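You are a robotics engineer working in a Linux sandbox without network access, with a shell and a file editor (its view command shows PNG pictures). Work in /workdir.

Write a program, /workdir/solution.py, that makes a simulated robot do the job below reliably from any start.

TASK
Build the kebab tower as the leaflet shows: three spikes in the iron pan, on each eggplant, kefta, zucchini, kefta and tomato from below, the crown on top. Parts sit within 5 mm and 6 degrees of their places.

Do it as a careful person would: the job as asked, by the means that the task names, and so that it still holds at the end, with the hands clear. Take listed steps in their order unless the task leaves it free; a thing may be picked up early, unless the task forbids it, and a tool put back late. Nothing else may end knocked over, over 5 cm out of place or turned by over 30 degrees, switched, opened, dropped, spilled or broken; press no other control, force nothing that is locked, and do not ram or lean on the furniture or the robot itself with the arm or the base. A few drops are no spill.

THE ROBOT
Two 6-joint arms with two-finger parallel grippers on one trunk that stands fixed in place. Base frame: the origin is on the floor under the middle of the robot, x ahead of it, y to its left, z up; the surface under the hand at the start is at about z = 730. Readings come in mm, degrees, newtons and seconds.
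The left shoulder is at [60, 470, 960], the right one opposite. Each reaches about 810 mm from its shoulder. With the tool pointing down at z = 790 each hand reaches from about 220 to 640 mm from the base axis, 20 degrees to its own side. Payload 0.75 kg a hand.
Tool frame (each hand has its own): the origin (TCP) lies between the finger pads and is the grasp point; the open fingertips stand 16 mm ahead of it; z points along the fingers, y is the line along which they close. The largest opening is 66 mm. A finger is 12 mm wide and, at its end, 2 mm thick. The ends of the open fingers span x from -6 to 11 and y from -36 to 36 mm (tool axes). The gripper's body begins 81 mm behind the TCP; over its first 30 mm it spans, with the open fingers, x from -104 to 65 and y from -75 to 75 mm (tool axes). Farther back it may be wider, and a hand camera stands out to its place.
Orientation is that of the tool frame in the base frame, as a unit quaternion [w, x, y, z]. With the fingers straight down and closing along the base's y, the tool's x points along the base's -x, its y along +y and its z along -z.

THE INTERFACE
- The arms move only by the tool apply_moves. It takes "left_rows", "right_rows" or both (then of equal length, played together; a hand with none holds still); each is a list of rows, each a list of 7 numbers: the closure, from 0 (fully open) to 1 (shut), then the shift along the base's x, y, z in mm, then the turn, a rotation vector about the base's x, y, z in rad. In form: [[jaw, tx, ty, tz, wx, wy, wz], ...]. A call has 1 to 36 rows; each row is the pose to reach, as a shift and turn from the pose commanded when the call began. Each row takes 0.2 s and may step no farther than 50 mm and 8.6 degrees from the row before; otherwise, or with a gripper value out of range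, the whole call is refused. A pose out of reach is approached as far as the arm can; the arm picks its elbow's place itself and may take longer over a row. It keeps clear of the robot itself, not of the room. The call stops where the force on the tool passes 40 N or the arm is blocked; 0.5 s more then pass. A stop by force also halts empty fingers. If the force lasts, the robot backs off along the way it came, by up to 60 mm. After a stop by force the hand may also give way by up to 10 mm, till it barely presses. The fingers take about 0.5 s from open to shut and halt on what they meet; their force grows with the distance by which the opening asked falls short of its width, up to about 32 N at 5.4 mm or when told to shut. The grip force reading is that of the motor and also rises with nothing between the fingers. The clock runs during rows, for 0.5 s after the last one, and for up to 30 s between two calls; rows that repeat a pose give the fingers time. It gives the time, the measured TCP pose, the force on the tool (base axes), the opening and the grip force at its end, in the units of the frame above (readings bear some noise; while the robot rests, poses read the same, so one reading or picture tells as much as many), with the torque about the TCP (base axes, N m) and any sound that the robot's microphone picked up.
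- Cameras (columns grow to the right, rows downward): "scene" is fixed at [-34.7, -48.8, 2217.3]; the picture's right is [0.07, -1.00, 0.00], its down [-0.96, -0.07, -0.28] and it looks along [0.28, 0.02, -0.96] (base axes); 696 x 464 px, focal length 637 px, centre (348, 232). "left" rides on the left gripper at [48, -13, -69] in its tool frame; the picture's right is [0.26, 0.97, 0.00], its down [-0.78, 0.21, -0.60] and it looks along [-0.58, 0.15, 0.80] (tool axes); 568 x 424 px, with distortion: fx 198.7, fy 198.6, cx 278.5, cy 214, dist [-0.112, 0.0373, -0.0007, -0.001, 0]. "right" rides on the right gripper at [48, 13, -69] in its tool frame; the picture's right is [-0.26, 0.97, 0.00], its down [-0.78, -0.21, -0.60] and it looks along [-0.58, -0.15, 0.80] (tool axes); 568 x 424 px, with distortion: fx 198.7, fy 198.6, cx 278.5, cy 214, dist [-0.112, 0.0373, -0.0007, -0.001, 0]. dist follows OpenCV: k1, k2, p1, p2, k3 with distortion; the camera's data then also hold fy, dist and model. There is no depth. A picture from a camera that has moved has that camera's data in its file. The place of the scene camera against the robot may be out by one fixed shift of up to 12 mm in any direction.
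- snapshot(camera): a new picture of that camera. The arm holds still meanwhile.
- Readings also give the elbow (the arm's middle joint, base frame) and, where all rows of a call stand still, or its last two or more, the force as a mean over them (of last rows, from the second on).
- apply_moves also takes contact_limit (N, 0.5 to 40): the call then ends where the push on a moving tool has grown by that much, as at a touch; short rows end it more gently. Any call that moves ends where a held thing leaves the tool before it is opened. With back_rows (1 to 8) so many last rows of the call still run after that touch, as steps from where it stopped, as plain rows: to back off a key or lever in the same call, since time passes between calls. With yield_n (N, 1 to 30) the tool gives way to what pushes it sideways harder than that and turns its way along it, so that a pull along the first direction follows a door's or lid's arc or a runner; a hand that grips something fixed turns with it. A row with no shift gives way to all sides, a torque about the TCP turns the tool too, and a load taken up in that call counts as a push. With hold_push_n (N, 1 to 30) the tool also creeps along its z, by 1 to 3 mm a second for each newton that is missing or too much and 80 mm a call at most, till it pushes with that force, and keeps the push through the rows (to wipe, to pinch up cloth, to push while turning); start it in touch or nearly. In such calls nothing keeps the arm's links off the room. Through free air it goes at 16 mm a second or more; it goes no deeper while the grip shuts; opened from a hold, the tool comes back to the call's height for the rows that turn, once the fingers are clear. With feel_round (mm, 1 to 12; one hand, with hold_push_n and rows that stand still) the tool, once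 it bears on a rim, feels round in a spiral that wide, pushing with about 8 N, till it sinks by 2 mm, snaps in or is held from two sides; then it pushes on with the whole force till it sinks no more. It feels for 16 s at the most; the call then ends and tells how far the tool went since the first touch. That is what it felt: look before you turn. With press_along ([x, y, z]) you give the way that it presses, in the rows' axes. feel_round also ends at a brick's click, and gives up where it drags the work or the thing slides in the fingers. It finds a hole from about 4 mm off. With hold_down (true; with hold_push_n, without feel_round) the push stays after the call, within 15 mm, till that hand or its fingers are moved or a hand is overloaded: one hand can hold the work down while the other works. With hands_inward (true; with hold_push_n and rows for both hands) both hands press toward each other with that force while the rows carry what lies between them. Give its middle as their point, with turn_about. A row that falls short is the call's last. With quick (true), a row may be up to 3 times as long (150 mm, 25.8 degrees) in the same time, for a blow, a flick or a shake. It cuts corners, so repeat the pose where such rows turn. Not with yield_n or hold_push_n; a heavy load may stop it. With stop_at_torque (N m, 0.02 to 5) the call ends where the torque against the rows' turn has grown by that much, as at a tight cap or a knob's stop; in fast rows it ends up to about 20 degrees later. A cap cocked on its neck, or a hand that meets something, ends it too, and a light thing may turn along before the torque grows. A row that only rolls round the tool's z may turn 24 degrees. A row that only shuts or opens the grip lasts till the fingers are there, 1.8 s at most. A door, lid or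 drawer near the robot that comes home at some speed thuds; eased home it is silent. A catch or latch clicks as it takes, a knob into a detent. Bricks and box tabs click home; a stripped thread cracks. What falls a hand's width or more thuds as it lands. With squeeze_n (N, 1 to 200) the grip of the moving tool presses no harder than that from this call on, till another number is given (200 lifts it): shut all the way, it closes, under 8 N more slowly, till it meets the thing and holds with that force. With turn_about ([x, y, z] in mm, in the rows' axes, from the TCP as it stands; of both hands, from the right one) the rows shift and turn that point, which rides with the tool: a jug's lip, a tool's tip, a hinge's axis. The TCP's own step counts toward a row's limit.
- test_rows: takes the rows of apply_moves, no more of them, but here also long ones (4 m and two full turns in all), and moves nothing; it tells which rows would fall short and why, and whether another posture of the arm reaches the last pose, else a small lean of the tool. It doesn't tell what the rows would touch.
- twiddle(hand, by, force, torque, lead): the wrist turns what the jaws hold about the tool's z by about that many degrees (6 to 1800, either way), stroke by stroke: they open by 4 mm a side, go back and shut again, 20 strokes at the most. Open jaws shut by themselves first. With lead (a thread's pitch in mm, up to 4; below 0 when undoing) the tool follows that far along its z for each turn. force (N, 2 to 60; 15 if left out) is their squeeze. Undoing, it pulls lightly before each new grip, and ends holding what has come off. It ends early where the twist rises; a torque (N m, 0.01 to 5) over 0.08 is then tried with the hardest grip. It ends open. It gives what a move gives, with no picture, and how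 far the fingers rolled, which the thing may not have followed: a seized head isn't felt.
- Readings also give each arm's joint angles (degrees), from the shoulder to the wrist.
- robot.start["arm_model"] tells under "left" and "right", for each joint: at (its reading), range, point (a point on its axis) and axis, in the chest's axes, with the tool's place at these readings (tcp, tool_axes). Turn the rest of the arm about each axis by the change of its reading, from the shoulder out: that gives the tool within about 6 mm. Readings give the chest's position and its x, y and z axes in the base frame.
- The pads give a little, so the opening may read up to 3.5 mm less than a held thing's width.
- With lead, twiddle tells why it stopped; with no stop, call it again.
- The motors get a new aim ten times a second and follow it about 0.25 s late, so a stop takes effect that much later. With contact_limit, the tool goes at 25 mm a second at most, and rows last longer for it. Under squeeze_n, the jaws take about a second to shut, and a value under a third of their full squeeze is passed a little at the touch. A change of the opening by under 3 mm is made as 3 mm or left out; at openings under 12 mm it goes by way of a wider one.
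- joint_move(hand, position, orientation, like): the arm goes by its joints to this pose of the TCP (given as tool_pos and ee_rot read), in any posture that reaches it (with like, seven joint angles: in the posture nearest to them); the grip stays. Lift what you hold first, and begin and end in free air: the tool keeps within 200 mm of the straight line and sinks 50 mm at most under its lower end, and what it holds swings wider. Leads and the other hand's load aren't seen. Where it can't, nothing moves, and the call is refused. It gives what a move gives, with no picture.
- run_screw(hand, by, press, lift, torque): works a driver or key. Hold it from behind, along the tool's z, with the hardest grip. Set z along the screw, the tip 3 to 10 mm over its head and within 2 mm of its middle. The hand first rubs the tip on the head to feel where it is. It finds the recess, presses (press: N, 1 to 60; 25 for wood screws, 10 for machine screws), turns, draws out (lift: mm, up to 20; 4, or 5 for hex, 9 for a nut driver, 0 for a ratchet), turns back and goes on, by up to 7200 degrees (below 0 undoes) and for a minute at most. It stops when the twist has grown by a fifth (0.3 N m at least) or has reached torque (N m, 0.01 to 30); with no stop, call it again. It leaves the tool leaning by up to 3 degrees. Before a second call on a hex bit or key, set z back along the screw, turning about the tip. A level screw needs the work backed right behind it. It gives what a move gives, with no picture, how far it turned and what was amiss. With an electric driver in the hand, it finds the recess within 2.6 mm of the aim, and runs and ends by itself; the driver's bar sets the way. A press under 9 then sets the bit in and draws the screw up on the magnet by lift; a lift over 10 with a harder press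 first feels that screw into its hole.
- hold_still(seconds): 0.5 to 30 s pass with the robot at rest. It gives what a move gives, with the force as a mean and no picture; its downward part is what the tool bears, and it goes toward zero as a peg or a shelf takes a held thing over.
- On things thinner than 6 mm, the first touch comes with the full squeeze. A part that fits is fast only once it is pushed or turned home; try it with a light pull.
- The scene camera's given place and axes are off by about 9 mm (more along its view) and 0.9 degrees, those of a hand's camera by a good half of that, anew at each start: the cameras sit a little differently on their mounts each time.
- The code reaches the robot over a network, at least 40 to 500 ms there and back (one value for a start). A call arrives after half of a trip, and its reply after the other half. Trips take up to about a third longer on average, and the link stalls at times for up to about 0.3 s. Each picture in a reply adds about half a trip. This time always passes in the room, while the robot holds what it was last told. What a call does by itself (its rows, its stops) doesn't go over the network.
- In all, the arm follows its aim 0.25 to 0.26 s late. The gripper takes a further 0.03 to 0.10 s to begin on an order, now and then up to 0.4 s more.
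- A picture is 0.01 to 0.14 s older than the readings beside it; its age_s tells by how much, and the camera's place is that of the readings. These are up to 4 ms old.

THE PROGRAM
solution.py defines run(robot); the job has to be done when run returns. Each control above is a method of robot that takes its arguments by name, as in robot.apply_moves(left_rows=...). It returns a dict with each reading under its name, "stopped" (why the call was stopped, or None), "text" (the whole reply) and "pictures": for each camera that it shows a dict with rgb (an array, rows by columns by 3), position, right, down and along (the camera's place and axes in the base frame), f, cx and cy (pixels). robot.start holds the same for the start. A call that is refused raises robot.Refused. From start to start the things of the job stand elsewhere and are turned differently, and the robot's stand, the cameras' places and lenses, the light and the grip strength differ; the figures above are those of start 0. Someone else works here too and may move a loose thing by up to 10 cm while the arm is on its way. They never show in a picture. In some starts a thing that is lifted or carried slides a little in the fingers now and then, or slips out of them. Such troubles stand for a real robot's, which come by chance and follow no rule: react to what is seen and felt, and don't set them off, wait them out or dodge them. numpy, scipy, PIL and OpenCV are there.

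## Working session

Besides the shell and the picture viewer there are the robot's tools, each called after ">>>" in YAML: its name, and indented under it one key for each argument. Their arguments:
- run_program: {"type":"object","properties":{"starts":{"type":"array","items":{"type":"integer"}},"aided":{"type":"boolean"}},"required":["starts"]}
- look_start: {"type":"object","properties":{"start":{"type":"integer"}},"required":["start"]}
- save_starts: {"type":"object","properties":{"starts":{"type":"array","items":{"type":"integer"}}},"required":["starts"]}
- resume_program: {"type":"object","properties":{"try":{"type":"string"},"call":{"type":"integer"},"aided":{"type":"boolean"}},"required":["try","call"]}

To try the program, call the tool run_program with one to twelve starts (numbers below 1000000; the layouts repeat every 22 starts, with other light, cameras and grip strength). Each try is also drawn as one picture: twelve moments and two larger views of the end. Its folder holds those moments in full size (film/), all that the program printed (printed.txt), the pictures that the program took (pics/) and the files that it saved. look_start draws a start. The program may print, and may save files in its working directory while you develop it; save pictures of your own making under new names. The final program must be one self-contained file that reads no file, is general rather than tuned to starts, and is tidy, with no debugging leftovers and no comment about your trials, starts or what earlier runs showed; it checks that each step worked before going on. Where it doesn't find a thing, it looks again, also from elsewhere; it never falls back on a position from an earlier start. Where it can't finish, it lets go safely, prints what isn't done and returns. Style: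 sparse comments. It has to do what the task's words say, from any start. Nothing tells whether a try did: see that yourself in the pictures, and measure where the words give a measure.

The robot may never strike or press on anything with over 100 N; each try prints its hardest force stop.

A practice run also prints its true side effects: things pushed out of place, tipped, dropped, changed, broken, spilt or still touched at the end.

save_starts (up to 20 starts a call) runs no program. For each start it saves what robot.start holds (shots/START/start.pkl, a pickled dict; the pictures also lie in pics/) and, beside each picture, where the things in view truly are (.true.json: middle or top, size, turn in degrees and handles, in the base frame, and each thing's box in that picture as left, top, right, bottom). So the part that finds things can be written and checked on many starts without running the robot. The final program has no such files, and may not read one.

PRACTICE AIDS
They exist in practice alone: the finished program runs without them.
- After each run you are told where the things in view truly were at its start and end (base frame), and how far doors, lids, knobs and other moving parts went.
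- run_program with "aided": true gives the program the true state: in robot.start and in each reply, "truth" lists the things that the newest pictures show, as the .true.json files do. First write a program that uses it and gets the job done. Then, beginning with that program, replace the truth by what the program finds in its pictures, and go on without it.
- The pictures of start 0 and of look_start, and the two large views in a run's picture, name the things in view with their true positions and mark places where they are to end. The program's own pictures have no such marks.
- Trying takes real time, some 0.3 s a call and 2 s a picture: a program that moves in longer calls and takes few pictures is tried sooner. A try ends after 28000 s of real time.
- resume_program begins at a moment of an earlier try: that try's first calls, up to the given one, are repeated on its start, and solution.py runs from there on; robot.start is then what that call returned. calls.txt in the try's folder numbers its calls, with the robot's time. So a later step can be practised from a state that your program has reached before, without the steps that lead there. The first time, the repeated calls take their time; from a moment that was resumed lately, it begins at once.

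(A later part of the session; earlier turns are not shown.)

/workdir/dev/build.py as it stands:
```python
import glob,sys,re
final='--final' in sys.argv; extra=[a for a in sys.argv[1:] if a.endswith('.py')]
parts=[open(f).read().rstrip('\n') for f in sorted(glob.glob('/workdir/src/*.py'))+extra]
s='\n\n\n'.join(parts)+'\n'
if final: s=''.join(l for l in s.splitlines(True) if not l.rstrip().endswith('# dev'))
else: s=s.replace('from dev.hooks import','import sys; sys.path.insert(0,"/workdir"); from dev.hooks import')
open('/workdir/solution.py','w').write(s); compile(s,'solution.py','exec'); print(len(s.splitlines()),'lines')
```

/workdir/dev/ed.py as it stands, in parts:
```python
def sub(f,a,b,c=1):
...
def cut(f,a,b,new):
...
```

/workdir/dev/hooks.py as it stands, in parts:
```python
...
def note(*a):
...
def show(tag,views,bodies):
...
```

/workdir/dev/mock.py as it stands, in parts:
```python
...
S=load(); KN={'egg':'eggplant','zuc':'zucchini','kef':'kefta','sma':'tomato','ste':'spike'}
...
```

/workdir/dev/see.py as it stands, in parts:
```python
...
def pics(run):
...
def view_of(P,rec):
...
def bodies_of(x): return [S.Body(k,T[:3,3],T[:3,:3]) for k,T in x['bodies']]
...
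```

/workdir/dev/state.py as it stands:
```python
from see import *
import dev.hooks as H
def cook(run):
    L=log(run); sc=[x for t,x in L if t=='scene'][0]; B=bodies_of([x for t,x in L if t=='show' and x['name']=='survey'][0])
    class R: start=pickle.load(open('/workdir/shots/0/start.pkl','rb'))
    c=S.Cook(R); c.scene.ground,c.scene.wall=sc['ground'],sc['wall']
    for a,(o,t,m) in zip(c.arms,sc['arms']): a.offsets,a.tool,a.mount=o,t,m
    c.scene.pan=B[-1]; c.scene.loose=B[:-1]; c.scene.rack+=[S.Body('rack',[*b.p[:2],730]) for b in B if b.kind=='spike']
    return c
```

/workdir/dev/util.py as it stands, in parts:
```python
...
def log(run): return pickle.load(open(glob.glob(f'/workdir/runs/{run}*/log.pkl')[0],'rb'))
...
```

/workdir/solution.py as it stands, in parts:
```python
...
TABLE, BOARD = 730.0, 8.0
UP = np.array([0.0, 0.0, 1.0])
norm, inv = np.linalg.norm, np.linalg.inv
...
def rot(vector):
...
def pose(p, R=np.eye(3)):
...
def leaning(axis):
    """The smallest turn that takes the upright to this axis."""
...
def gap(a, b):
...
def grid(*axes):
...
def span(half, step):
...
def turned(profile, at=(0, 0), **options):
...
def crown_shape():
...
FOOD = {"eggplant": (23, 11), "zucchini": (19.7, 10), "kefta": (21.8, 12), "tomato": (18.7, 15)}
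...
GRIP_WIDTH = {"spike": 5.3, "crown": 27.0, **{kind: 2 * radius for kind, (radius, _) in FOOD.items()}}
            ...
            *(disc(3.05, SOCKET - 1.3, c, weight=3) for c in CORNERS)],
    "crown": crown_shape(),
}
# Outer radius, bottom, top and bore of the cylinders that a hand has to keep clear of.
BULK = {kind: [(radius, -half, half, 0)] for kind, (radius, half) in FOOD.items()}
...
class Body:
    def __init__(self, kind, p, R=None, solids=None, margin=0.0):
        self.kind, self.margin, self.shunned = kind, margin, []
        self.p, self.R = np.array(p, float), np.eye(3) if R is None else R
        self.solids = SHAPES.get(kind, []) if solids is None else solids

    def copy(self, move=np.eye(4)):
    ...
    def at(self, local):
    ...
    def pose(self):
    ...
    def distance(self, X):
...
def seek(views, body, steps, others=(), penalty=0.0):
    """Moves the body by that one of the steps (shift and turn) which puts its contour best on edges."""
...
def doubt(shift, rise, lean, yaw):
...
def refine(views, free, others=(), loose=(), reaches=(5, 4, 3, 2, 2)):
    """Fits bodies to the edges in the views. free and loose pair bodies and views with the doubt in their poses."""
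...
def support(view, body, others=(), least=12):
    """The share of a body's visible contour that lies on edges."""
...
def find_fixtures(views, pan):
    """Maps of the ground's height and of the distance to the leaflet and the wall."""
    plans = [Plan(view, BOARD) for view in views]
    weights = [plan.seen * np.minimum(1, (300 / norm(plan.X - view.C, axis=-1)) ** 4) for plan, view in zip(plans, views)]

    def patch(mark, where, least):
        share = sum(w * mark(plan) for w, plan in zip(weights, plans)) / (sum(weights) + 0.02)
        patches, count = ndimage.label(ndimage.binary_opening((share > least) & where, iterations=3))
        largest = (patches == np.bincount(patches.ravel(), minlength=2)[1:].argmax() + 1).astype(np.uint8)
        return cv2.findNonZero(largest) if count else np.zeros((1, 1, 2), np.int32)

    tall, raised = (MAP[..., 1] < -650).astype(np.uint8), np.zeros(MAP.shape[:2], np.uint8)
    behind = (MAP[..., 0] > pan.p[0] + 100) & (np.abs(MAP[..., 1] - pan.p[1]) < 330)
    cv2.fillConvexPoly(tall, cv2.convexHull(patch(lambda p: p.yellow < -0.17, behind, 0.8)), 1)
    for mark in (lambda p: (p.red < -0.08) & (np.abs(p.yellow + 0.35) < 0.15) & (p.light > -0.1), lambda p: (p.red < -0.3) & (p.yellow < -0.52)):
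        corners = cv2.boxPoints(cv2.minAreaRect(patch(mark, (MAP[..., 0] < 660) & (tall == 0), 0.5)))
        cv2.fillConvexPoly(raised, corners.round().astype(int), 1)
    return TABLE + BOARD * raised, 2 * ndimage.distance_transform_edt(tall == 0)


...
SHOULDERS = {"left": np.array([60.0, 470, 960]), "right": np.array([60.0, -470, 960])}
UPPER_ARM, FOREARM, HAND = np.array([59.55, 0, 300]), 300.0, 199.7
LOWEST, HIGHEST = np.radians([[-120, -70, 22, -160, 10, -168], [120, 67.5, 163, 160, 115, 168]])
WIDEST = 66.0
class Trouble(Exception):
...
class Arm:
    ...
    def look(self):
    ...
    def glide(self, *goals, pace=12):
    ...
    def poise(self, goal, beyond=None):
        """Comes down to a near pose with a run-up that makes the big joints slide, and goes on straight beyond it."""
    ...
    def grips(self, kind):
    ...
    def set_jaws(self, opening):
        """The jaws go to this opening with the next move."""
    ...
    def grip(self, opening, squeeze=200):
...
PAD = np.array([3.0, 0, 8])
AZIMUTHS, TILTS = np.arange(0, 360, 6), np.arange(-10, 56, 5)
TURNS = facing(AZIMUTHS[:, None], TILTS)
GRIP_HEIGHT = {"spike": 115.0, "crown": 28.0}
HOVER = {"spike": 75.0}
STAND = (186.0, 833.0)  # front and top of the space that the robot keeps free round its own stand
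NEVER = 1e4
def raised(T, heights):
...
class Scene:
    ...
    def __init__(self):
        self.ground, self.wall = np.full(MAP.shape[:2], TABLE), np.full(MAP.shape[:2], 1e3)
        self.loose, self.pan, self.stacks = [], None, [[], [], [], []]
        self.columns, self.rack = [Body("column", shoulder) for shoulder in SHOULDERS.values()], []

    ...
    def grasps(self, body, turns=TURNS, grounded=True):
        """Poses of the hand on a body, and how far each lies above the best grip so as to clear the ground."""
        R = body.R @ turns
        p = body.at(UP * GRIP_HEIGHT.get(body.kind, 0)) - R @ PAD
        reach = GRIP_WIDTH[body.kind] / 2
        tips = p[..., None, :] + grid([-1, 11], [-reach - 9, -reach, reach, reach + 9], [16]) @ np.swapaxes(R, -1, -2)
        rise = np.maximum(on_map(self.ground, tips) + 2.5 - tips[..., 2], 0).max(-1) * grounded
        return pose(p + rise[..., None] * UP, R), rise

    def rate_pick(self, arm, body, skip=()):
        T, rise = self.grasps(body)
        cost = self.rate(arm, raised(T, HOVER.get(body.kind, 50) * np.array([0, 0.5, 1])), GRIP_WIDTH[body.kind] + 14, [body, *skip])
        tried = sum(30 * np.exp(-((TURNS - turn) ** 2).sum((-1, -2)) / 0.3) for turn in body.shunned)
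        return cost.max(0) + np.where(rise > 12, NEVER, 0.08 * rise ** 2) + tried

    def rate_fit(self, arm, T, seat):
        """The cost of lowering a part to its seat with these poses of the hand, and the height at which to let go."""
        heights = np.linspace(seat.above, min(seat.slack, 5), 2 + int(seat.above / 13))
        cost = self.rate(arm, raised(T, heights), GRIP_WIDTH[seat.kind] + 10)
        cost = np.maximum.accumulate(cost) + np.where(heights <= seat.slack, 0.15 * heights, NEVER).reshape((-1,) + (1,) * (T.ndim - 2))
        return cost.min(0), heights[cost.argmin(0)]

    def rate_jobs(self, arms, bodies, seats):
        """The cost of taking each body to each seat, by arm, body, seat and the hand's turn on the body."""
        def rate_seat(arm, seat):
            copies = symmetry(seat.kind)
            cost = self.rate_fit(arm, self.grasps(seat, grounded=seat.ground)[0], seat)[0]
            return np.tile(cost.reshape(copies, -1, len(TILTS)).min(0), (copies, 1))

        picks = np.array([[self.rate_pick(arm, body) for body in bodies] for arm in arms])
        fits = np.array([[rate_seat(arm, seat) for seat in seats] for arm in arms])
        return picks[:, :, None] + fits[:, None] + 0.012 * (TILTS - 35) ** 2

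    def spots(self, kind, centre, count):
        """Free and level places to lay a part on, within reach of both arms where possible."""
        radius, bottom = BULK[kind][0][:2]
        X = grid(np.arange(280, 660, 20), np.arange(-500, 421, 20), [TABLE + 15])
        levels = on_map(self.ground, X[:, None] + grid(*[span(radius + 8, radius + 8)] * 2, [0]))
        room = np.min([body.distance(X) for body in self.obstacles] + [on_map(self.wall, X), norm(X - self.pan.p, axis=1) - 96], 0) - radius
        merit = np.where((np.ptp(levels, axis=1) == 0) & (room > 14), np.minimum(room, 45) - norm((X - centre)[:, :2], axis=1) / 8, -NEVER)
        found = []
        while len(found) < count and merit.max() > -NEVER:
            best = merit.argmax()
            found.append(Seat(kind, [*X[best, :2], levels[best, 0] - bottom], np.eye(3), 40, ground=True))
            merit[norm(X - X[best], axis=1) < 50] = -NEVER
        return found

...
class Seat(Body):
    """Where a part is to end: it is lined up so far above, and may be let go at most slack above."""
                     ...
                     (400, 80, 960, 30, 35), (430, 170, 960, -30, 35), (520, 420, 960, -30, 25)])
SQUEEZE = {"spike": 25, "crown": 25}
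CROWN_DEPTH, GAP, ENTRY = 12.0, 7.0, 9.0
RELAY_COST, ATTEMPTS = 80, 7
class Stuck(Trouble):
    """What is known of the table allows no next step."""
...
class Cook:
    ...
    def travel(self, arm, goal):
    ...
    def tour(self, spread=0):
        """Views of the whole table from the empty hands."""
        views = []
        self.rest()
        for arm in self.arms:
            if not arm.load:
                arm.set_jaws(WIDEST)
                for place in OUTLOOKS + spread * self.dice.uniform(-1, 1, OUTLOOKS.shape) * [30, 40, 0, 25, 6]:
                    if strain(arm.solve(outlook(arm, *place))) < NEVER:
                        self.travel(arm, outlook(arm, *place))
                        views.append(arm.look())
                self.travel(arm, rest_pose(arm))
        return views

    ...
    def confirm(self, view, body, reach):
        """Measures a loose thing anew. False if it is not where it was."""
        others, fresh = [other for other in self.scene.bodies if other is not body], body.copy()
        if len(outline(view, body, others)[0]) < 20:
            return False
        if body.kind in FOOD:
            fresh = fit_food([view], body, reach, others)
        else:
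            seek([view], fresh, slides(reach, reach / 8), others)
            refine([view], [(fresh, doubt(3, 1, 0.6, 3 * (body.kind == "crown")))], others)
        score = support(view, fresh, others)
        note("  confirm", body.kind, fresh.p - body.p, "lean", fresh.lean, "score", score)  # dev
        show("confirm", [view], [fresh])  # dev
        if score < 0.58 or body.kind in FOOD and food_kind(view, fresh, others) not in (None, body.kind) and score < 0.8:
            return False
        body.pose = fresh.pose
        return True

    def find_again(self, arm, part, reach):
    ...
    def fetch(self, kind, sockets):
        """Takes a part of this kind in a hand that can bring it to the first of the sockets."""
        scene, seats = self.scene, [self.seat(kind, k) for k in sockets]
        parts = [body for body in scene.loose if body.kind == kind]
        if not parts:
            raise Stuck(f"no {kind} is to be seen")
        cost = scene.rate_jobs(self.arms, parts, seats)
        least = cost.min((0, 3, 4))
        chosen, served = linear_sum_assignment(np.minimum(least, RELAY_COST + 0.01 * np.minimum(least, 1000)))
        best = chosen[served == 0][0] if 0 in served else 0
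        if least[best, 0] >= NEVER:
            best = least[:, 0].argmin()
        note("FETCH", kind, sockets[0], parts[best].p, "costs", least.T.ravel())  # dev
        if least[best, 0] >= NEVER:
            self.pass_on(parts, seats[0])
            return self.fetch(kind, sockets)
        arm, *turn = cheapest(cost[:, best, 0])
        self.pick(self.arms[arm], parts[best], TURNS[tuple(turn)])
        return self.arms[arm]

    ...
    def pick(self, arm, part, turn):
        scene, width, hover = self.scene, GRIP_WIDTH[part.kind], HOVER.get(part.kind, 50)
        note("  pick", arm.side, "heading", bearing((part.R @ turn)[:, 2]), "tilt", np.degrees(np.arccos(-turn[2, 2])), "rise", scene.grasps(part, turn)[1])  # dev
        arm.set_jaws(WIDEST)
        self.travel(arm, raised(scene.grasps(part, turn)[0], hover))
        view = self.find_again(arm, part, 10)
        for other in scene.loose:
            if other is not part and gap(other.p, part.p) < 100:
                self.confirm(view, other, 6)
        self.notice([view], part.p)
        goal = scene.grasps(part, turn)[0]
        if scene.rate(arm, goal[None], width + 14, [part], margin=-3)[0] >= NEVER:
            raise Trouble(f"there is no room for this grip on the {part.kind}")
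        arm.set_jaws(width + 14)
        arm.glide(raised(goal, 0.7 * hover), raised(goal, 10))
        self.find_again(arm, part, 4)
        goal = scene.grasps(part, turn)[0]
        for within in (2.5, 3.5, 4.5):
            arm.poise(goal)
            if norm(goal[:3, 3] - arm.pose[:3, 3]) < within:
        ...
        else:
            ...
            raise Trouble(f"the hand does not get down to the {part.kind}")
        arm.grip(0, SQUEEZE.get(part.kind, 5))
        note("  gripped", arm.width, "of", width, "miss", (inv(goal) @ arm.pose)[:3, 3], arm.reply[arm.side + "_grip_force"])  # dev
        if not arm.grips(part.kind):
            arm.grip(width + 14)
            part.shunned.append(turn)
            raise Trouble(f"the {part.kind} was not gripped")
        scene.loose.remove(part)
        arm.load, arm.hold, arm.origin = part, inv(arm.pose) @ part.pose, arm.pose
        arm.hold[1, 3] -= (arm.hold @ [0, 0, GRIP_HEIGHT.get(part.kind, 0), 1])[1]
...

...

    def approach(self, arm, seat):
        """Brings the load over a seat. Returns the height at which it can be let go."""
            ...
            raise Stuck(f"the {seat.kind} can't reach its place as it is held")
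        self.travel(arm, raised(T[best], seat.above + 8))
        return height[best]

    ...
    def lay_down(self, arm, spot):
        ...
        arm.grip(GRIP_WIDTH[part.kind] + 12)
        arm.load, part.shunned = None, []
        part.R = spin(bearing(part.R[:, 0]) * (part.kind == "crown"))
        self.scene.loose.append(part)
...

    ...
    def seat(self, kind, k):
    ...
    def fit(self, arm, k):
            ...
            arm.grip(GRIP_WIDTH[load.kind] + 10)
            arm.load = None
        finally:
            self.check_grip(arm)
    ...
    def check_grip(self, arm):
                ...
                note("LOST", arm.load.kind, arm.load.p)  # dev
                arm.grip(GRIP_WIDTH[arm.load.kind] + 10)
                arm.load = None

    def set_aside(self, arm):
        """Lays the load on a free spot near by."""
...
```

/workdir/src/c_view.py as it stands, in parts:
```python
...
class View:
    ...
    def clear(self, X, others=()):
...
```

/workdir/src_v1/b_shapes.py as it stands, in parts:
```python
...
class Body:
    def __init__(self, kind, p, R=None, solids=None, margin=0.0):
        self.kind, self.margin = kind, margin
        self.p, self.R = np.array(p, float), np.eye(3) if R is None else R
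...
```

```bash
cd /workdir && cat dev/ed.py && cat > dev/e30.py <<'E'
from ed import *
# shapes
sub('b','''    "crown": crown_shape(),
''','''    "crown": crown_shape(),
    "rack": [turned([(28, 0), (28, 25)], weight=0)],
''')
sub('b','self.kind, self.margin, self.shunned = kind, margin, []','self.kind, self.margin = kind, margin')
# maps
sub('d','ndimage.binary_opening((share > least) & where, iterations=3)','ndimage.binary_opening(ndimage.binary_closing(share > least, iterations=4) & where, iterations=3)')
sub('d','return TABLE + BOARD * raised, 2','return TABLE + BOARD * ndimage.maximum_filter(raised, 5), 2')
# arm
sub('e','[120, 67.5, 163, 160, 115, 168]','[120, 69.2, 163, 160, 115, 168]')
# planner
sub('g','np.arange(-10, 56, 5)','np.arange(-10, 71, 5)')
sub('g','''GRIP_HEIGHT = {"spike": 115.0, "crown": 28.0}
HOVER = {"spike": 75.0}
''','''GRIP_HEIGHT = {"spike": 85.0, "crown": 28.0}
HOVER = {"spike": 100.0}
''')
sub('g','''        self.loose, self.pan, self.stacks = [], None, [[], [], [], []]
''','''        self.loose, self.pan, self.stacks, self.tried = [], None, [[], [], [], []], []
''')
sub('g','''        R = body.R @ turns
        p = body.at(UP * GRIP_HEIGHT.get(body.kind, 0)) - R @ PAD
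''','''        R, far = body.R @ turns, min(gap(body.p, shoulder) for shoulder in SHOULDERS.values())
        p = body.at(UP * GRIP_HEIGHT.get(body.kind, 0)) - R @ (PAD + UP * np.clip((far - 705) / 4, 0, 6))
''')
sub('g','''        tried = sum(30 * np.exp(-((TURNS - turn) ** 2).sum((-1, -2)) / 0.3) for turn in body.shunned)
''','''        tried = sum(30 * np.exp(-((T[..., :3, :3] - R) ** 2).sum((-1, -2)) / 0.3) for p, R in self.tried if gap(p, body.p) < 25)
''')
sub('g','''        cost = np.maximum.accumulate(cost) + np.where(heights <= seat.slack, 0.15 * heights, NEVER).reshape''','''        fall = np.where(heights <= seat.slack, 0.15 * heights + 0.5 * np.maximum(heights - 66, 0), NEVER)
        cost = np.maximum.accumulate(cost) + fall.reshape''')
sub('g','np.arange(280, 660, 20)','np.arange(340, 660, 20)')
# job
sub('h','SQUEEZE = {"spike": 25, "crown": 25}\n','SQUEEZE, LIFT, SLIDE = {"spike": 25, "crown": 25}, {"spike": 90}, {"spike": 50}\n')
sub('h','[other for other in self.scene.bodies if other is not body], body.copy()','[other for other in self.scene.bodies + self.scene.rack if other is not body], body.copy()')
sub('h','''            raise Stuck(f"no {kind} is to be seen")
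''','''            raise Stuck(f"no {kind} is to be seen")
        for part in parts:
            if kind in FOOD and part.lean > 60:
                sides = [Body(kind, part.p, leaning(way * part.axis)) for way in (1, -1)]
                part.R = min(sides, key=lambda side: scene.rate_jobs(self.arms, [side], seats[:1], [part]).min()).R
''')
sub('g','def rate_jobs(self, arms, bodies, seats):','def rate_jobs(self, arms, bodies, seats, skip=()):')
sub('g','self.rate_pick(arm, body) for body','self.rate_pick(arm, body, skip) for body')
cut('h','        arm.set_jaws(WIDEST)\n        self.travel(arm, raised(scene.grasps','        view = self.find_again(arm, part, 10)','''        scene.tried.append((part.p, part.R @ turn))
        arm.set_jaws(WIDEST)
        self.travel(arm, raised(scene.grasps(part, turn)[0], hover))
''')
cut('h','        goal = scene.grasps(part, turn)[0]\n        for within','        arm.grip(0, SQUEEZE.get(part.kind, 5))','''        for within, higher in ((2.5, 0), (3.5, 1.5), (4.5, 4.5)):
            goal = raised(scene.grasps(part, turn)[0], higher)
            arm.poise(goal)
            if norm(goal[:3, 3] - arm.pose[:3, 3]) < within:
                break
        else:
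            raise Trouble(f"the hand does not get down to the {part.kind}")
''')
sub('h','''            arm.grip(width + 14)
            part.shunned.append(turn)
''','''            arm.grip(width + 14)
            arm.glide(raised(arm.pose, hover))
''')
cut('h','        arm.load, arm.hold, arm.origin = part','    def approach(','''        arm.load, arm.hold, arm.origin = part, inv(arm.pose) @ part.pose, Seat(part.kind, part.p, part.R, 40, ground=True)
        arm.hold[1, 3] -= (arm.hold @ [0, 0, GRIP_HEIGHT.get(part.kind, 0), 1])[1]
        level = part.p[2] + LIFT.get(part.kind, 45)
        for _ in range(3):
            if level - part.p[2] > 12:
                arm.glide(raised(arm.pose, level - part.p[2]), pace=8)
                self.follow_load(arm, arm.look())

    def follow_load(self, arm, view):
        """Finds the load anew between the fingers, where it may have slid."""
        load, axes, pad, fits = arm.load, arm.pose[:3, :3], arm.pose[:3] @ [*PAD, 1], []
        if not arm.grips(load.kind):
            raise Trouble(f"the {load.kind} has left the hand")
        down = -load.axis if load.kind == "spike" else -UP
        for drop, reach in [(0, 2), *((drop, 6) for drop in range(0, SLIDE.get(load.kind, 0) + 15, 9)), (0, 12)]:
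            fresh, moves = load.copy(pose(drop * down)), grid(span(reach, reach / 4), span(reach, reach / 4), np.radians(span(2 * reach, reach / 2)))
            turns, lever = moves[:, 2:] * axes[:, 1], fresh.p - pad
            seek([view], fresh, np.c_[moves[:, :2] @ axes.T[::2] + rot(turns) @ lever - lever, turns], penalty=0.01)
            if load.kind != "spike" or reach > 2:
                refine([view], [(fresh, doubt(2, 2, 3, 2 * (load.kind == "crown")))])
            fits.append((support(view, fresh) - reach / 100 - (fresh.distance(pad) > 8), fresh))
            if fits[0][0] > (0.8 if load.kind == "spike" else 0.72):
                break
        score, fresh = max(fits, key=lambda fit: fit[0])
        note("  in hand", len(fits), (inv(arm.pose) @ fresh.pose)[:3, 3], (fresh.p - load.p) @ axes, "lean", fresh.lean, "score", score, "width", arm.width)  # dev
        show("in hand", [view], [fresh])  # dev
        if score < 0.42:
            raise Stuck(f"the {load.kind} is not to be made out in the hand")
        load.pose, arm.hold = fresh.pose, inv(arm.pose) @ fresh.pose

''')
sub('h','self.travel(arm, raised(T[best], seat.above + 8))','self.travel(arm, raised(T[best], seat.above + 8 + SLIDE.get(seat.kind, 0)))')
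sub('h','''        arm.load, part.shunned = None, []
''','''        arm.load = None
''')
sub('h','''                arm.grip(GRIP_WIDTH[arm.load.kind] + 10)
                arm.load = None
''','''                arm.grip(GRIP_WIDTH[arm.load.kind] + 10)
                arm.load = None
                arm.glide(raised(arm.pose, 40))
''')
E
cd dev && python3 e30.py && cd .. && python3 dev/build.py && grep -n shunned solution.py; cat dev/util.py | head -30
```

```text
def sub(f,a,b,c=1):
    f=f if '/' in f else [x for x in __import__('glob').glob('/workdir/src/*.py') if x.split('/')[-1][0]==f][0]
    s=open(f).read(); assert a in s,(f,a); open(f,'w').write(s.replace(a,b,c))
def cut(f,a,b,new):
    f=f if '/' in f else [x for x in __import__('glob').glob('/workdir/src/*.py') if x.split('/')[-1][0]==f][0]
    s=open(f).read(); i=s.index(a); j=s.index(b,i) if b else len(s); open(f,'w').write(s[:i]+new+s[j:])
1514 lines
import sys,glob,pickle,json,time
sys.path.insert(0,'/workdir/dev'); sys.path.insert(0,'/workdir')
import numpy as np, cv2
np.set_printoptions(precision=2,suppress=True,linewidth=200)
def load(upto='z'):
    import types
    m=types.ModuleType('S')
    for f in sorted(glob.glob('/workdir/src/*.py')):
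        if f.split('/')[-1][0]<=upto: exec(compile(open(f).read(),f,'exec'),m.__dict__)
    return m
def draw(S,view,bodies,scale=2,gamma=0.7,crop=None,flip=True,text=None,screens=False):
    im=cv2.resize(view.rgb[...,::-1].copy(),None,fx=scale,fy=scale,interpolation=cv2.INTER_CUBIC)
    im=(255*(im/255.)**gamma).astype(np.uint8)
    cols={'eggplant':(255,0,255),'zucchini':(0,255,0),'kefta':(255,255,0),'tomato':(0,255,255)}
    for b in list(bodies)+(list(view.screens) if screens else []):
        sc=view.screens
        if b in sc: view.screens=[]
        X,n,w=S.outline(view,b,bodies if b not in sc else ()); view.screens=sc
        for u in (view.project(X)+.5)*scale-.5: cv2.circle(im,(int(u[0]*8),int(u[1]*8)),5 if scale<3 else 8,cols.get(b.kind,(0,0,255)),-1,cv2.LINE_AA,3)
    if crop is not None:
        c,h=crop; u=view.project(np.array(c,float))*scale; h=int(h*scale); u=np.clip(u,-h,3000).astype(int)
        im=cv2.copyMakeBorder(im,2*h,3000,2*h,3000,0)[u[1]+h:u[1]+3*h,u[0]+h:u[0]+3*h]
    if flip and view.size[0]==568: im=im[::-1,::-1]
    im=im.copy()
    if text: cv2.putText(im,text,(4,14),0,0.45,(0,255,255),1)
    return im
def sheet(ims,out,cols):
    H=max(i.shape[0] for i in ims); W=max(i.shape[1] for i in ims)
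    ims=[cv2.copyMakeBorder(i,0,H-i.shape[0],0,W-i.shape[1],0) for i in ims]
    while len(ims)%cols: ims.append(np.zeros_like(ims[0]))
```

```bash
cd /workdir/dev && sed -i 's/HOVER = {"spike": 100.0}/HOVER = {"spike": 105.0}/' ../src/g_plan.py && cat > t25.py <<'E'
from state import *
S.show=lambda *a:0
for run in sys.argv[1:]:
    c=cook(run); P=pics(run); L=log(run); prev=None; out=[]
    sh=[x for t,x in L if t=='show']
    for a,x in zip(sh,sh[1:]):
        if x['name']=='in hand' and a['name']=='confirm' and x['bodies'][0][0]=='spike':
            v=view_of(P,x['views'][0]); arm=c.arms[v.side=='right']; arm.q=v.q; arm.width=v.width
            b=bodies_of(a)[0]; b.p=b.p+[0,0,45]
            h=np.linalg.inv(arm.pose)@b.pose; h[1,3]-=(h@[0,0,115,1])[1]; b.pose=arm.pose@h
            arm.load,arm.hold=b,h; H.NOTES.clear(); t0=time.time()
            try: c.follow_load(arm,v)
            except S.Trouble as e: print(e)
            print(run,v.number,H.NOTES[-1][12:],round(time.time()-t0,1))
E
python3 t25.py 014_start{9,11,13,14} ; (python3 mock.py 0 1 2 3 4 5 6 7 8 9 > /tmp/m1.txt & python3 mock.py 10 11 12 13 14 15 16 17 18 19 > /tmp/m2.txt; wait); cat /tmp/m1.txt /tmp/m2.txt | cut -c1-200
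```

```text
014_start9 17  in hand 10 [ 71.47   0.3  124.37] [14.03  0.39 18.35] lean 1.45 score 0.82 width 4.9 0.2
014_start9 30  in hand 1 [ 58.59   1.05 104.52] [ 1.   0.  -0.5] lean 0.51 score 0.84 width 4.9 0.0
014_start9 43  in hand 1 [ 52.41  -0.42 113.11] [2.31 0.   1.16] lean 0.32 score 0.86 width 4.9 0.0
014_start11 17  in hand 1 [ 68.48   0.49 102.83] [-1.  0.  1.] lean 0.33 score 0.85 width 4.6 0.0
014_start11 28  in hand 1 [ 57.07   0.29 106.95] [-1.  0.  0.] lean 0.18 score 0.88 width 4.6 0.0
014_start11 37  in hand 10 [ 78.92  -0.97 140.27] [19.99 -1.17 34.5 ] lean 0.12 score 0.75 width 4.9 0.2
014_start11 54  in hand 1 [ 60.11  -0.62 107.42] [0.5 0.  1. ] lean 0.39 score 0.83 width 4.6 0.0
014_start13 17  in hand 10 [ 92.02  -0.13 116.95] [14.65  0.02 21.83] lean 1.32 score 0.84 width 5.0 0.2
014_start14 17  in hand 1 [ 68.88  -0.31 102.23] [ 0.35 -0.    0.13] lean 0.93 score 0.83 width 4.9 0.0
014_start14 28  in hand 1 [ 60.26   0.27 106.25] [ 0.5 -0.  -1. ] lean 0.33 score 0.83 width 4.9 0.0
014_start14 37  in hand 10 [ 60.1   -0.   107.34] [0. 0. 0.] lean 0.32 score 0.78 width 4.9 0.2
0 ok relays 0 rows 2734 t 70 [0, 0, 0, 5, 29, 29, 66, 17, 17, 41, 17, 17, 38, 16, 16, 15, 15, 15, 0]
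1 ok relays 0 rows 2677 t 66 [0, 0, 0, 5, 29, 29, 54, 17, 17, 29, 17, 17, 16, 16, 16, 15, 15, 15, 0]
2 ok relays 0 rows 2800 t 65 [0, 0, 0, 5, 29, 29, 66, 17, 17, 29, 17, 17, 16, 16, 16, 15, 15, 15, 0]
3 ok relays 0 rows 2655 t 43 [0, 0, 0, 89, 29, 29, 66, 17, 17, 66, 17, 29, 38, 16, 16, 15, 15, 15, 0]
4 ok relays 0 rows 2702 t 43 [0, 0, 0, 5, 29, 29, 66, 17, 17, 54, 17, 17, 38, 16, 16, 15, 15, 15, 0]
5 ok relays 0 rows 2681 t 48 [0, 0, 0, 77, 29, 29, 66, 17, 17, 54, 17, 17, 38, 16, 16, 15, 15, 15, 0]
6 ok relays 1 rows 2876 t 67 [0, 0, 0, 0, 17, 29, 29, 41, 17, 17, 41, 17, 54, 16, 16, 16, 15, 15, 15, 0]
7 ok relays 0 rows 2663 t 46 [0, 0, 0, 77, 29, 17, 66, 17, 17, 66, 17, 17, 16, 16, 16, 15, 15, 15, 0]
8 ok relays 0 rows 2633 t 58 [0, 0, 0, 5, 29, 29, 41, 17, 17, 41, 17, 17, 16, 16, 16, 15, 15, 15, 0]
9 ok relays 0 rows 2632 t 54 [0, 0, 0, 29, 29, 29, 41, 17, 17, 29, 17, 17, 16, 16, 16, 15, 15, 15, 0]
10 ok relays 0 rows 2777 t 55 [0, 0, 0, 17, 29, 29, 54, 17, 17, 29, 17, 17, 16, 16, 16, 15, 15, 15, 0]
11 ok relays 0 rows 2747 t 60 [0, 0, 0, 29, 29, 29, 41, 17, 17, 17, 17, 17, 16, 16, 16, 15, 15, 15, 0]
12 ok relays 0 rows 2705 t 46 [0, 0, 0, 65, 29, 29, 66, 17, 17, 41, 17, 17, 38, 16, 16, 15, 15, 15, 0]
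13 ok relays 0 rows 2693 t 40 [0, 0, 0, 77, 29, 29, 66, 17, 17, 54, 17, 17, 27, 16, 16, 15, 15, 15, 0]
14 ok relays 0 rows 2710 t 43 [0, 0, 0, 77, 29, 5, 66, 17, 17, 54, 17, 54, 16, 16, 16, 15, 15, 15, 0]
15 ok relays 0 rows 2713 t 41 [0, 0, 0, 89, 29, 17, 66, 17, 17, 41, 17, 41, 16, 16, 16, 15, 15, 15, 0]
16 ok relays 0 rows 2696 t 84 [0, 0, 0, 29, 29, 29, 17, 17, 17, 17, 17, 17, 16, 16, 16, 15, 15, 15, 0]
17 ok relays 2 rows 2843 t 45 [0, 0, 0, 89, 29, 29, 78, 17, 17, 66, 17, 0, 17, 38, 16, 16, 15, 15, 0, 15, 0]
18 ok relays 0 rows 2790 t 51 [0, 0, 0, 29, 29, 29, 29, 17, 17, 17, 17, 17, 16, 16, 16, 15, 15, 15, 0]
19 ok relays 0 rows 2734 t 65 [0, 0, 0, 53, 29, 29, 41, 17, 17, 17, 17, 54, 16, 16, 16, 15, 15, 15, 0]
```

```bash
cd /workdir && python3 dev/build.py
```

```text
1514 lines
```

>>> run_program:
  starts: [10,11,13,15,16,17,18,19]

```text
start 10: the program ran to its end; ended at 1017 s after 490 calls; force stops 0; side effects: none; picture: runs/015_start10/film.png
truly, at the start (base frame, mm): iron drip pan middle [464.0, -1.0, 745.0], turned -96.0 degrees; steel spike middle [536.0, -190.0, 820.0], turned -94.0 degrees; steel spike middle [532.0, -245.0, 820.0], turned -94.0 degrees; steel spike middle [528.0, -300.0, 820.0], turned -94.0 degrees; eggplant round middle [583.0, 244.0, 741.0], turned -33.0 degrees; eggplant round middle [297.0, 407.0, 741.0], turned -36.0 degrees; eggplant round middle [294.0, 136.0, 748.0], turned -49.0 degrees; kefta patty middle [302.0, -447.0, 742.0], turned -115.0 degrees; kefta patty middle [360.0, -348.0, 750.0], turned 84.0 degrees; kefta patty middle [497.0, -419.0, 742.0], turned -77.0 degrees; zucchini round middle [488.0, 251.0, 748.0], turned 95.0 degrees; zucchini round middle [450.0, 323.0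, 748.0], turned -171.0 degrees; zucchini round middle [376.0, 324.0, 748.0], turned 12.0 degrees; kefta patty middle [307.0, -15.0, 742.0], turned -146.0 degrees; kefta patty middle [736.0, -228.0, 742.0], turned -165.0 degrees; kefta patty middle [270.0, -202.0, 742.0], turned 172.0 degrees
truly, at the end (base frame, mm): iron drip pan middle [464.0, -1.0, 745.0], turned -96.0 degrees; eggplant round middle [444.0, 45.0, 781.0], turned -75.0 degrees; eggplant round middle [435.0, -42.0, 781.0], turned -150.0 degrees; kefta patty middle [444.0, 45.0, 848.0], turned -174.0 degrees; kefta patty middle [434.0, -42.0, 848.0], turned -156.0 degrees; kefta patty middle [435.0, -41.0, 804.0], turned 31.0 degrees; zucchini round middle [444.0, 45.0, 826.0], turned 40.0 degrees; zucchini round middle [435.0, -41.0, 826.0], turned 86.0 degrees; kefta patty middle [444.0, 46.0, 804.0], turned -163.0 degrees; kefta patty middle [514.0, -6.0, 848.0], turned -100.0 degrees; small tomato middle [515.0, -6.0, 875.0], turned -165.0 degrees; small tomato middle [435.0, -42.0, 875.0], turned -147.0 degrees; small tomato middle [444.0, 45.0, 875.0], turned 170.0 degrees; spike crown middle [476.0, -1.0, 918.0], turned -97.0 degrees; vegetable board middle [397.0, 253.0, 734.0], turned -95.0 degrees; meat board middle [390.0, -245.0, 734.0], turned -90.0 degrees

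start 11: the program ran to its end; ended at 972 s after 482 calls; force stops 0; side effects: none; picture: runs/015_start11/film.png
truly, at the start (base frame, mm): iron drip pan middle [432.0, -33.0, 745.0], turned 177.0 degrees; steel spike middle [595.0, -200.0, 820.0], turned -90.0 degrees; steel spike middle [595.0, -255.0, 820.0], turned -90.0 degrees; steel spike middle [595.0, -310.0, 820.0], turned -90.0 degrees; eggplant round middle [507.0, 290.0, 749.0], turned 58.0 degrees; eggplant round middle [623.0, 378.0, 741.0], turned 57.0 degrees; eggplant round middle [388.0, 139.0, 749.0], turned 72.0 degrees; kefta patty middle [595.0, 4.0, 742.0], turned 46.0 degrees; kefta patty middle [670.0, -304.0, 742.0], turned 158.0 degrees; kefta patty middle [327.0, -417.0, 742.0], turned -173.0 degrees; zucchini round middle [390.0, 222.0, 748.0], turned -150.0 degrees; zucchini round middle [583.0, 205.0, 748.0], turned 0.0 degrees; kefta patty middle [522.0, -181.0, 750.0], turned 111.0 degrees; kefta patty middle [630.0, -130.0, 742.0], turned -18.0 degrees; kefta patty middle [415.0, -429.0, 746.0], turned -83.0 degrees; small tomato middle [507.0, 388.0, 745.0], turned -136.0 degrees
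truly, at the end (base frame, mm): iron drip pan middle [432.0, -33.0, 745.0], turned 177.0 degrees; eggplant round middle [477.0, -9.0, 781.0], turned 70.0 degrees; eggplant round middle [391.0, -5.0, 781.0], turned 46.0 degrees; eggplant round middle [429.0, -83.0, 781.0], turned 97.0 degrees; kefta patty middle [477.0, -10.0, 848.0], turned 31.0 degrees; kefta patty middle [430.0, -82.0, 804.0], turned -160.0 degrees; kefta patty middle [429.0, -82.0, 848.0], turned -17.0 degrees; zucchini round middle [428.0, -83.0, 826.0], turned 131.0 degrees; zucchini round middle [477.0, -10.0, 826.0], turned 110.0 degrees; zucchini round middle [391.0, -4.0, 826.0], turned -30.0 degrees; kefta patty middle [478.0, -9.0, 804.0], turned 117.0 degrees; kefta patty middle [391.0, -4.0, 848.0], turned -7.0 degrees; kefta patty middle [390.0, -5.0, 804.0], turned 39.0 degrees; small tomato middle [391.0, -5.0, 875.0], turned 116.0 degrees; small tomato middle [477.0, -10.0, 875.0], turned 68.0 degrees; small tomato middle [429.0, -82.0, 875.0], turned -74.0 degrees

start 13: the program ran to its end; ended at 600 s after 273 calls; force stops 0; side effects: none; picture: runs/015_start13/film.png
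truly, at the start (base frame, mm): iron drip pan middle [522.0, 6.0, 745.0], turned -90.0 degrees; steel spike middle [545.0, -150.0, 820.0], turned -90.0 degrees; steel spike middle [545.0, -205.0, 820.0], turned -90.0 degrees; steel spike middle [545.0, -260.0, 820.0], turned -90.0 degrees; eggplant round middle [480.0, 429.0, 741.0], turned -100.0 degrees; eggplant round middle [384.0, 203.0, 749.0], turned -141.0 degrees; eggplant round middle [277.0, 109.0, 741.0], turned -162.0 degrees; kefta patty middle [450.0, -427.0, 742.0], turned 153.0 degrees; kefta patty middle [685.0, -279.0, 742.0], turned -3.0 degrees; kefta patty middle [419.0, -273.0, 750.0], turned 114.0 degrees; zucchini round middle [461.0, 242.0, 748.0], turned -150.0 degrees; zucchini round middle [551.0, 261.0, 748.0], turned 58.0 degrees; zucchini round middle [565.0, 348.0, 747.0], turned -48.0 degrees; kefta patty middle [317.0, -208.0, 746.0], turned -77.0 degrees; kefta patty middle [354.0, -406.0, 742.0], turned 96.0 degrees; kefta patty middle [275.0, -94.0, 742.0], turned 46.0 degrees
truly, at the end (base frame, mm): iron drip pan middle [522.0, 6.0, 745.0], turned -90.0 degrees; steel spike middle [608.0, 86.0, 748.0], turned -4.0 degrees; steel spike middle [572.0, 6.0, 826.0], turned -31.0 degrees; steel spike middle [497.0, 49.0, 826.0], turned -101.0 degrees; eggplant round middle [480.0, 429.0, 741.0], turned -100.0 degrees; eggplant round middle [384.0, 203.0, 749.0], turned -141.0 degrees; eggplant round middle [277.0, 109.0, 741.0], turned -162.0 degrees; kefta patty middle [450.0, -427.0, 742.0], turned 153.0 degrees; kefta patty middle [685.0, -279.0, 742.0], turned -3.0 degrees; kefta patty middle [419.0, -273.0, 750.0], turned 114.0 degrees; zucchini round middle [461.0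, 242.0, 748.0], turned -150.0 degrees; zucchini round middle [551.0, 261.0, 748.0], turned 58.0 degrees; zucchini round middle [565.0, 348.0, 747.0], turned -48.0 degrees; kefta patty middle [317.0, -208.0, 746.0], turned -77.0 degrees; kefta patty middle [354.0, -406.0, 742.0], turned 96.0 degrees; kefta patty middle [275.0, -94.0, 742.0], turned 46.0 degrees
Trying again: the spike is not seen in its place.
Trying again: the spike is not where it was.
Trying again: no spike is to be seen.
Trying again: the spike is not where it was.
Trying again: no spike is to be seen.
Trying again: no spike is to be seen.
Not done: the spike could not be fitted

start 15: the program ran to its end; ended at 884 s after 455 calls; force stops 0; side effects: none; picture: runs/015_start15/film.png
truly, at the start (base frame, mm): iron drip pan middle [530.0, -40.0, 745.0], turned -90.0 degrees; steel spike middle [635.0, -196.0, 820.0], turned -100.0 degrees; steel spike middle [626.0, -250.0, 820.0], turned -100.0 degrees; steel spike middle [616.0, -304.0, 820.0], turned -100.0 degrees; eggplant round middle [693.0, 395.0, 741.0], turned -44.0 degrees; eggplant round middle [322.0, 176.0, 741.0], turned -138.0 degrees; eggplant round middle [676.0, 94.0, 741.0], turned 175.0 degrees; kefta patty middle [377.0, -263.0, 750.0], turned 36.0 degrees; kefta patty middle [506.0, -282.0, 750.0], turned 76.0 degrees; kefta patty middle [397.0, -366.0, 750.0], turned 81.0 degrees; zucchini round middle [560.0, 243.0, 748.0], turned 163.0 degrees; zucchini round middle [682.0, 170.0, 740.0], turned 160.0 degrees; zucchini round middle [423.0, 97.0, 748.0], turned 152.0 degrees; kefta patty middle [327.0, -163.0, 742.0], turned 134.0 degrees; kefta patty middle [491.0, -480.0, 742.0],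 turned 2.0 degrees; kefta patty middle [382.0, -490.0, 742.0], turned -12.0 degrees
truly, at the end (base frame, mm): iron drip pan middle [530.0, -40.0, 745.0], turned -90.0 degrees; steel spike middle [505.0, 3.0, 826.0], turned -39.0 degrees; eggplant round middle [505.0, -84.0, 781.0], turned -98.0 degrees; eggplant round middle [579.0, -40.0, 781.0], turned -149.0 degrees; eggplant round middle [504.0, 4.0, 781.0], turned 134.0 degrees; kefta patty middle [504.0, -83.0, 848.0], turned -26.0 degrees; kefta patty middle [506.0, -84.0, 804.0], turned 142.0 degrees; kefta patty middle [505.0, 4.0, 848.0], turned 11.0 degrees; zucchini round middle [504.0, -84.0, 826.0], turned -130.0 degrees; zucchini round middle [505.0, 3.0, 826.0], turned 149.0 degrees; zucchini round middle [579.0, -41.0, 826.0], turned 154.0 degrees; kefta patty middle [505.0, 5.0, 804.0], turned 151.0 degrees; kefta patty middle [579.0, -40.0, 804.0], turned 131.0 degrees; kefta patty middle [579.0, -41.0, 848.0], turned 156.0 degrees; small tomato middle [505.0, -84.0, 875.0], turned 69.0 degrees; small tomato middle [505.0, 3.0, 875.0], turned 126.0 degrees

start 16: the program ran to its end; ended at 1159 s after 434 calls; force stops 0; side effects: none; picture: runs/015_start16/film.png
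truly, at the start (base frame, mm): iron drip pan middle [405.0, -28.0, 745.0], turned -176.0 degrees; steel spike middle [575.0, -134.0, 820.0], turned -83.0 degrees; steel spike middle [582.0, -188.0, 820.0], turned -83.0 degrees; steel spike middle [589.0, -243.0, 820.0], turned -83.0 degrees; eggplant round middle [353.0, 126.0, 747.0], turned 138.0 degrees; eggplant round middle [474.0, 158.0, 749.0], turned -4.0 degrees; eggplant round middle [561.0, 315.0, 749.0], turned 51.0 degrees; kefta patty middle [577.0, -334.0, 742.0], turned -89.0 degrees; kefta patty middle [351.0, -495.0, 742.0], turned -155.0 degrees; kefta patty middle [395.0, -372.0, 750.0], turned 85.0 degrees; zucchini round middle [364.0, 247.0, 748.0], turned -74.0 degrees; zucchini round middle [675.0, 181.0, 740.0], turned -170.0 degrees; zucchini round middle [499.0, 392.0, 740.0], turned 121.0 degrees; kefta patty middle [426.0, -288.0, 750.0], turned 91.0 degrees; kefta patty middle [695.0, -269.0, 742.0], turned -167.0 degrees; kefta patty middle [332.0, -172.0, 746.0], turned 38.0 degrees
truly, at the end (base frame, mm): iron drip pan middle [405.0, -28.0, 745.0], turned -176.0 degrees; steel spike middle [447.0, 0.0, 826.0], turned -26.0 degrees; steel spike middle [360.0, -6.0, 826.0], turned -17.0 degrees; steel spike middle [409.0, -78.0, 826.0], turned -50.0 degrees; eggplant round middle [408.0, -78.0, 781.0], turned 145.0 degrees; eggplant round middle [447.0, 0.0, 781.0], turned -83.0 degrees; eggplant round middle [359.0, -7.0, 781.0], turned 141.0 degrees; kefta patty middle [408.0, -79.0, 804.0], turned -83.0 degrees; kefta patty middle [351.0, -495.0, 742.0], turned -155.0 degrees; kefta patty middle [395.0, -372.0, 750.0], turned 85.0 degrees; zucchini round middle [447.0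, 1.0, 826.0], turned 159.0 degrees; zucchini round middle [675.0, 181.0, 740.0], turned -170.0 degrees; zucchini round middle [360.0, -6.0, 826.0], turned 111.0 degrees; kefta patty middle [426.0, -288.0, 750.0], turned 91.0 degrees; kefta patty middle [359.0, -7.0, 804.0], turned -149.0 degrees; kefta patty middle [448.0, 0.0, 804.0], turned 29.0 degrees
Trying again: no hand can bring the zucchini to its place.
Trying again: no hand can bring the zucchini to its place.
Trying again: no hand can bring the zucchini to its place.
Trying again: no hand can bring the zucchini to its place.
Not done: the zucchini could not be fitted

start 17: the program ran to its end; ended at 1021 s after 548 calls; force stops 0; side effects: none; picture: runs/015_start17/film.png
truly, at the start (base frame, mm): iron drip pan middle [585.0, -42.0, 745.0], turned 174.0 degrees; steel spike middle [624.0, -199.0, 820.0], turned -78.0 degrees; steel spike middle [636.0, -253.0, 820.0], turned -78.0 degrees; steel spike middle [648.0, -307.0, 820.0], turned -78.0 degrees; eggplant round middle [334.0, 299.0, 741.0], turned -137.0 degrees; eggplant round middle [405.0, 215.0, 749.0], turned -23.0 degrees; eggplant round middle [453.0, 109.0, 749.0], turned 94.0 degrees; kefta patty middle [392.0, -272.0, 750.0], turned 64.0 degrees; kefta patty middle [449.0, -496.0, 742.0], turned 57.0 degrees; kefta patty middle [366.0, -505.0, 742.0], turned 75.0 degrees; zucchini round middle [344.0, 380.0, 740.0], turned 131.0 degrees; zucchini round middle [610.0, 342.0, 746.0], turned 122.0 degrees; zucchini round middle [650.0, 128.0, 740.0], turned -145.0 degrees; kefta patty middle [420.0, -47.0, 742.0], turned 146.0 degrees; kefta patty middle [477.0, -366.0, 750.0], turned 82.0 degrees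; kefta patty middle [314.0, -338.0, 742.0], turned 174.0 degrees
truly, at the end (base frame, mm): iron drip pan middle [585.0, -42.0, 745.0], turned 174.0 degrees; eggplant round middle [631.0, -22.0, 781.0], turned -70.0 degrees; eggplant round middle [544.0, -12.0, 781.0], turned 49.0 degrees; kefta patty middle [630.0, -22.0, 804.0], turned -26.0 degrees; kefta patty middle [580.0, -91.0, 848.0], turned 22.0 degrees; kefta patty middle [545.0, -13.0, 848.0], turned -152.0 degrees; zucchini round middle [630.0, -21.0, 826.0], turned 19.0 degrees; zucchini round middle [546.0, -12.0, 826.0], turned -162.0 degrees; kefta patty middle [546.0, -12.0, 804.0], turned 15.0 degrees; kefta patty middle [630.0, -21.0, 848.0], turned 54.0 degrees; small tomato middle [545.0, -13.0, 875.0], turned 68.0 degrees; small tomato middle [580.0, -92.0, 875.0], turned 22.0 degrees; small tomato middle [630.0, -22.0, 875.0], turned 141.0 degrees; spike crown middle [596.0, -35.0, 918.0], turned -65.0 degrees; meat board middle [447.0, -287.0, 734.0], turned -91.0 degrees; steel skewer middle [505.0, 451.0, 748.0], turned -90.0 degrees
Trying again: the zucchini does not go in.

start 18: the program ran to its end; ended at 904 s after 448 calls; force stops 0; side effects: none; picture: runs/015_start18/film.png
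truly, at the start (base frame, mm): iron drip pan middle [454.0, 13.0, 745.0], turned 2.0 degrees; steel spike middle [575.0, -162.0, 820.0], turned -70.0 degrees; steel spike middle [594.0, -213.0, 820.0], turned -70.0 degrees; steel spike middle [613.0, -265.0, 820.0], turned -70.0 degrees; eggplant round middle [412.0, 431.0, 741.0], turned -147.0 degrees; eggplant round middle [286.0, 310.0, 741.0], turned 84.0 degrees; eggplant round middle [625.0, 296.0, 741.0], turned -2.0 degrees; kefta patty middle [328.0, -249.0, 750.0], turned -66.0 degrees; kefta patty middle [341.0, -452.0, 742.0], turned -138.0 degrees; kefta patty middle [462.0, -470.0, 742.0], turned 168.0 degrees; zucchini round middle [505.0, 435.0, 740.0], turned 149.0 degrees; zucchini round middle [627.0, 383.0, 740.0], turned 114.0 degrees; zucchini round middle [302.0, 62.0, 740.0], turned 78.0 degrees; kefta patty middle [471.0, -132.0, 750.0], turned 13.0 degrees; kefta patty middle [495.0, -362.0, 748.0], turned -4.0 degrees; kefta patty middle [327.0, -331.0, 750.0], turned 60.0 degrees
truly, at the end (base frame, mm): iron drip pan middle [454.0, 13.0, 745.0], turned 2.0 degrees; steel spike middle [412.0, -14.0, 826.0], turned -47.0 degrees; eggplant round middle [452.0, 62.0, 781.0], turned 82.0 degrees; eggplant round middle [412.0, -13.0, 781.0], turned -155.0 degrees; eggplant round middle [499.0, -10.0, 781.0], turned -38.0 degrees; kefta patty middle [498.0, -11.0, 848.0], turned -157.0 degrees; kefta patty middle [452.0, 63.0, 848.0], turned 149.0 degrees; kefta patty middle [411.0, -14.0, 804.0], turned -67.0 degrees; zucchini round middle [452.0, 62.0, 826.0], turned 57.0 degrees; zucchini round middle [411.0, -14.0, 826.0], turned 90.0 degrees; zucchini round middle [499.0, -11.0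, 826.0], turned 102.0 degrees; kefta patty middle [453.0, 63.0, 804.0], turned -24.0 degrees; kefta patty middle [499.0, -11.0, 804.0], turned 97.0 degrees; kefta patty middle [413.0, -14.0, 848.0], turned -19.0 degrees; small tomato middle [498.0, -10.0, 875.0], turned -3.0 degrees; small tomato middle [411.0, -13.0, 875.0], turned -141.0 degrees

start 19: the program ran to its end; ended at 1344 s after 625 calls; force stops 0; side effects: none; picture: runs/015_start19/film.png
truly, at the start (base frame, mm): iron drip pan middle [480.0, -90.0, 745.0], turned -90.0 degrees; steel spike middle [605.0, -279.0, 820.0], turned -99.0 degrees; steel spike middle [596.0, -333.0, 820.0], turned -99.0 degrees; steel spike middle [588.0, -388.0, 820.0], turned -99.0 degrees; eggplant round middle [290.0, 151.0, 745.0], turned -142.0 degrees; eggplant round middle [624.0, 239.0, 741.0], turned 160.0 degrees; eggplant round middle [323.0, 75.0, 749.0], turned -8.0 degrees; kefta patty middle [449.0, -226.0, 750.0], turned -2.0 degrees; kefta patty middle [623.0, -118.0, 742.0], turned -100.0 degrees; kefta patty middle [451.0, -295.0, 750.0], turned -156.0 degrees; zucchini round middle [320.0, -47.0, 740.0], turned 24.0 degrees; zucchini round middle [497.0, 55.0, 748.0], turned -156.0 degrees; zucchini round middle [604.0, 104.0, 740.0], turned 90.0 degrees; kefta patty middle [340.0, -547.0, 742.0], turned -100.0 degrees; kefta patty middle [276.0, -346.0, 742.0], turned -33.0 degrees; kefta patty middle [443.0, -543.0, 742.0], turned -16.0 degrees
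truly, at the end (base frame, mm): iron drip pan middle [480.0, -90.0, 745.0], turned -90.0 degrees; steel spike middle [530.0, -90.0, 826.0], turned -45.0 degrees; steel spike middle [455.0, -133.0, 826.0], turned -62.0 degrees; eggplant round middle [455.0, -134.0, 781.0], turned 132.0 degrees; eggplant round middle [456.0, -46.0, 781.0], turned 160.0 degrees; eggplant round middle [530.0, -90.0, 781.0], turned -15.0 degrees; kefta patty middle [531.0, -91.0, 804.0], turned -14.0 degrees; kefta patty middle [456.0, -47.0, 804.0], turned -100.0 degrees; kefta patty middle [454.0, -134.0, 804.0], turned -78.0 degrees; zucchini round middle [530.0, -90.0, 826.0], turned 47.0 degrees; zucchini round middle [455.0, -133.0, 826.0], turned -132.0 degrees; zucchini round middle [455.0, -47.0, 826.0], turned 72.0 degrees; kefta patty middle [455.0, -48.0, 848.0], turned 62.0 degrees; kefta patty middle [531.0, -90.0, 848.0], turned -117.0 degrees; kefta patty middle [455.0, -46.0, 872.0], turned 105.0 degrees; small tomato middle [699.0, 285.0, 745.0], turned -177.0 degrees
Trying again: the kefta is not seen in its place.
Trying again: no hand can bring the kefta to its place.
Trying again: the kefta is not where it was.
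Trying again: the kefta was not gripped.
Trying again: the kefta is not where it was.
Trying again: the kefta is not where it was.
Trying again: the kefta is not where it was.
Trying again: no kefta is to be seen.
Not done: the kefta could not be fitted
```

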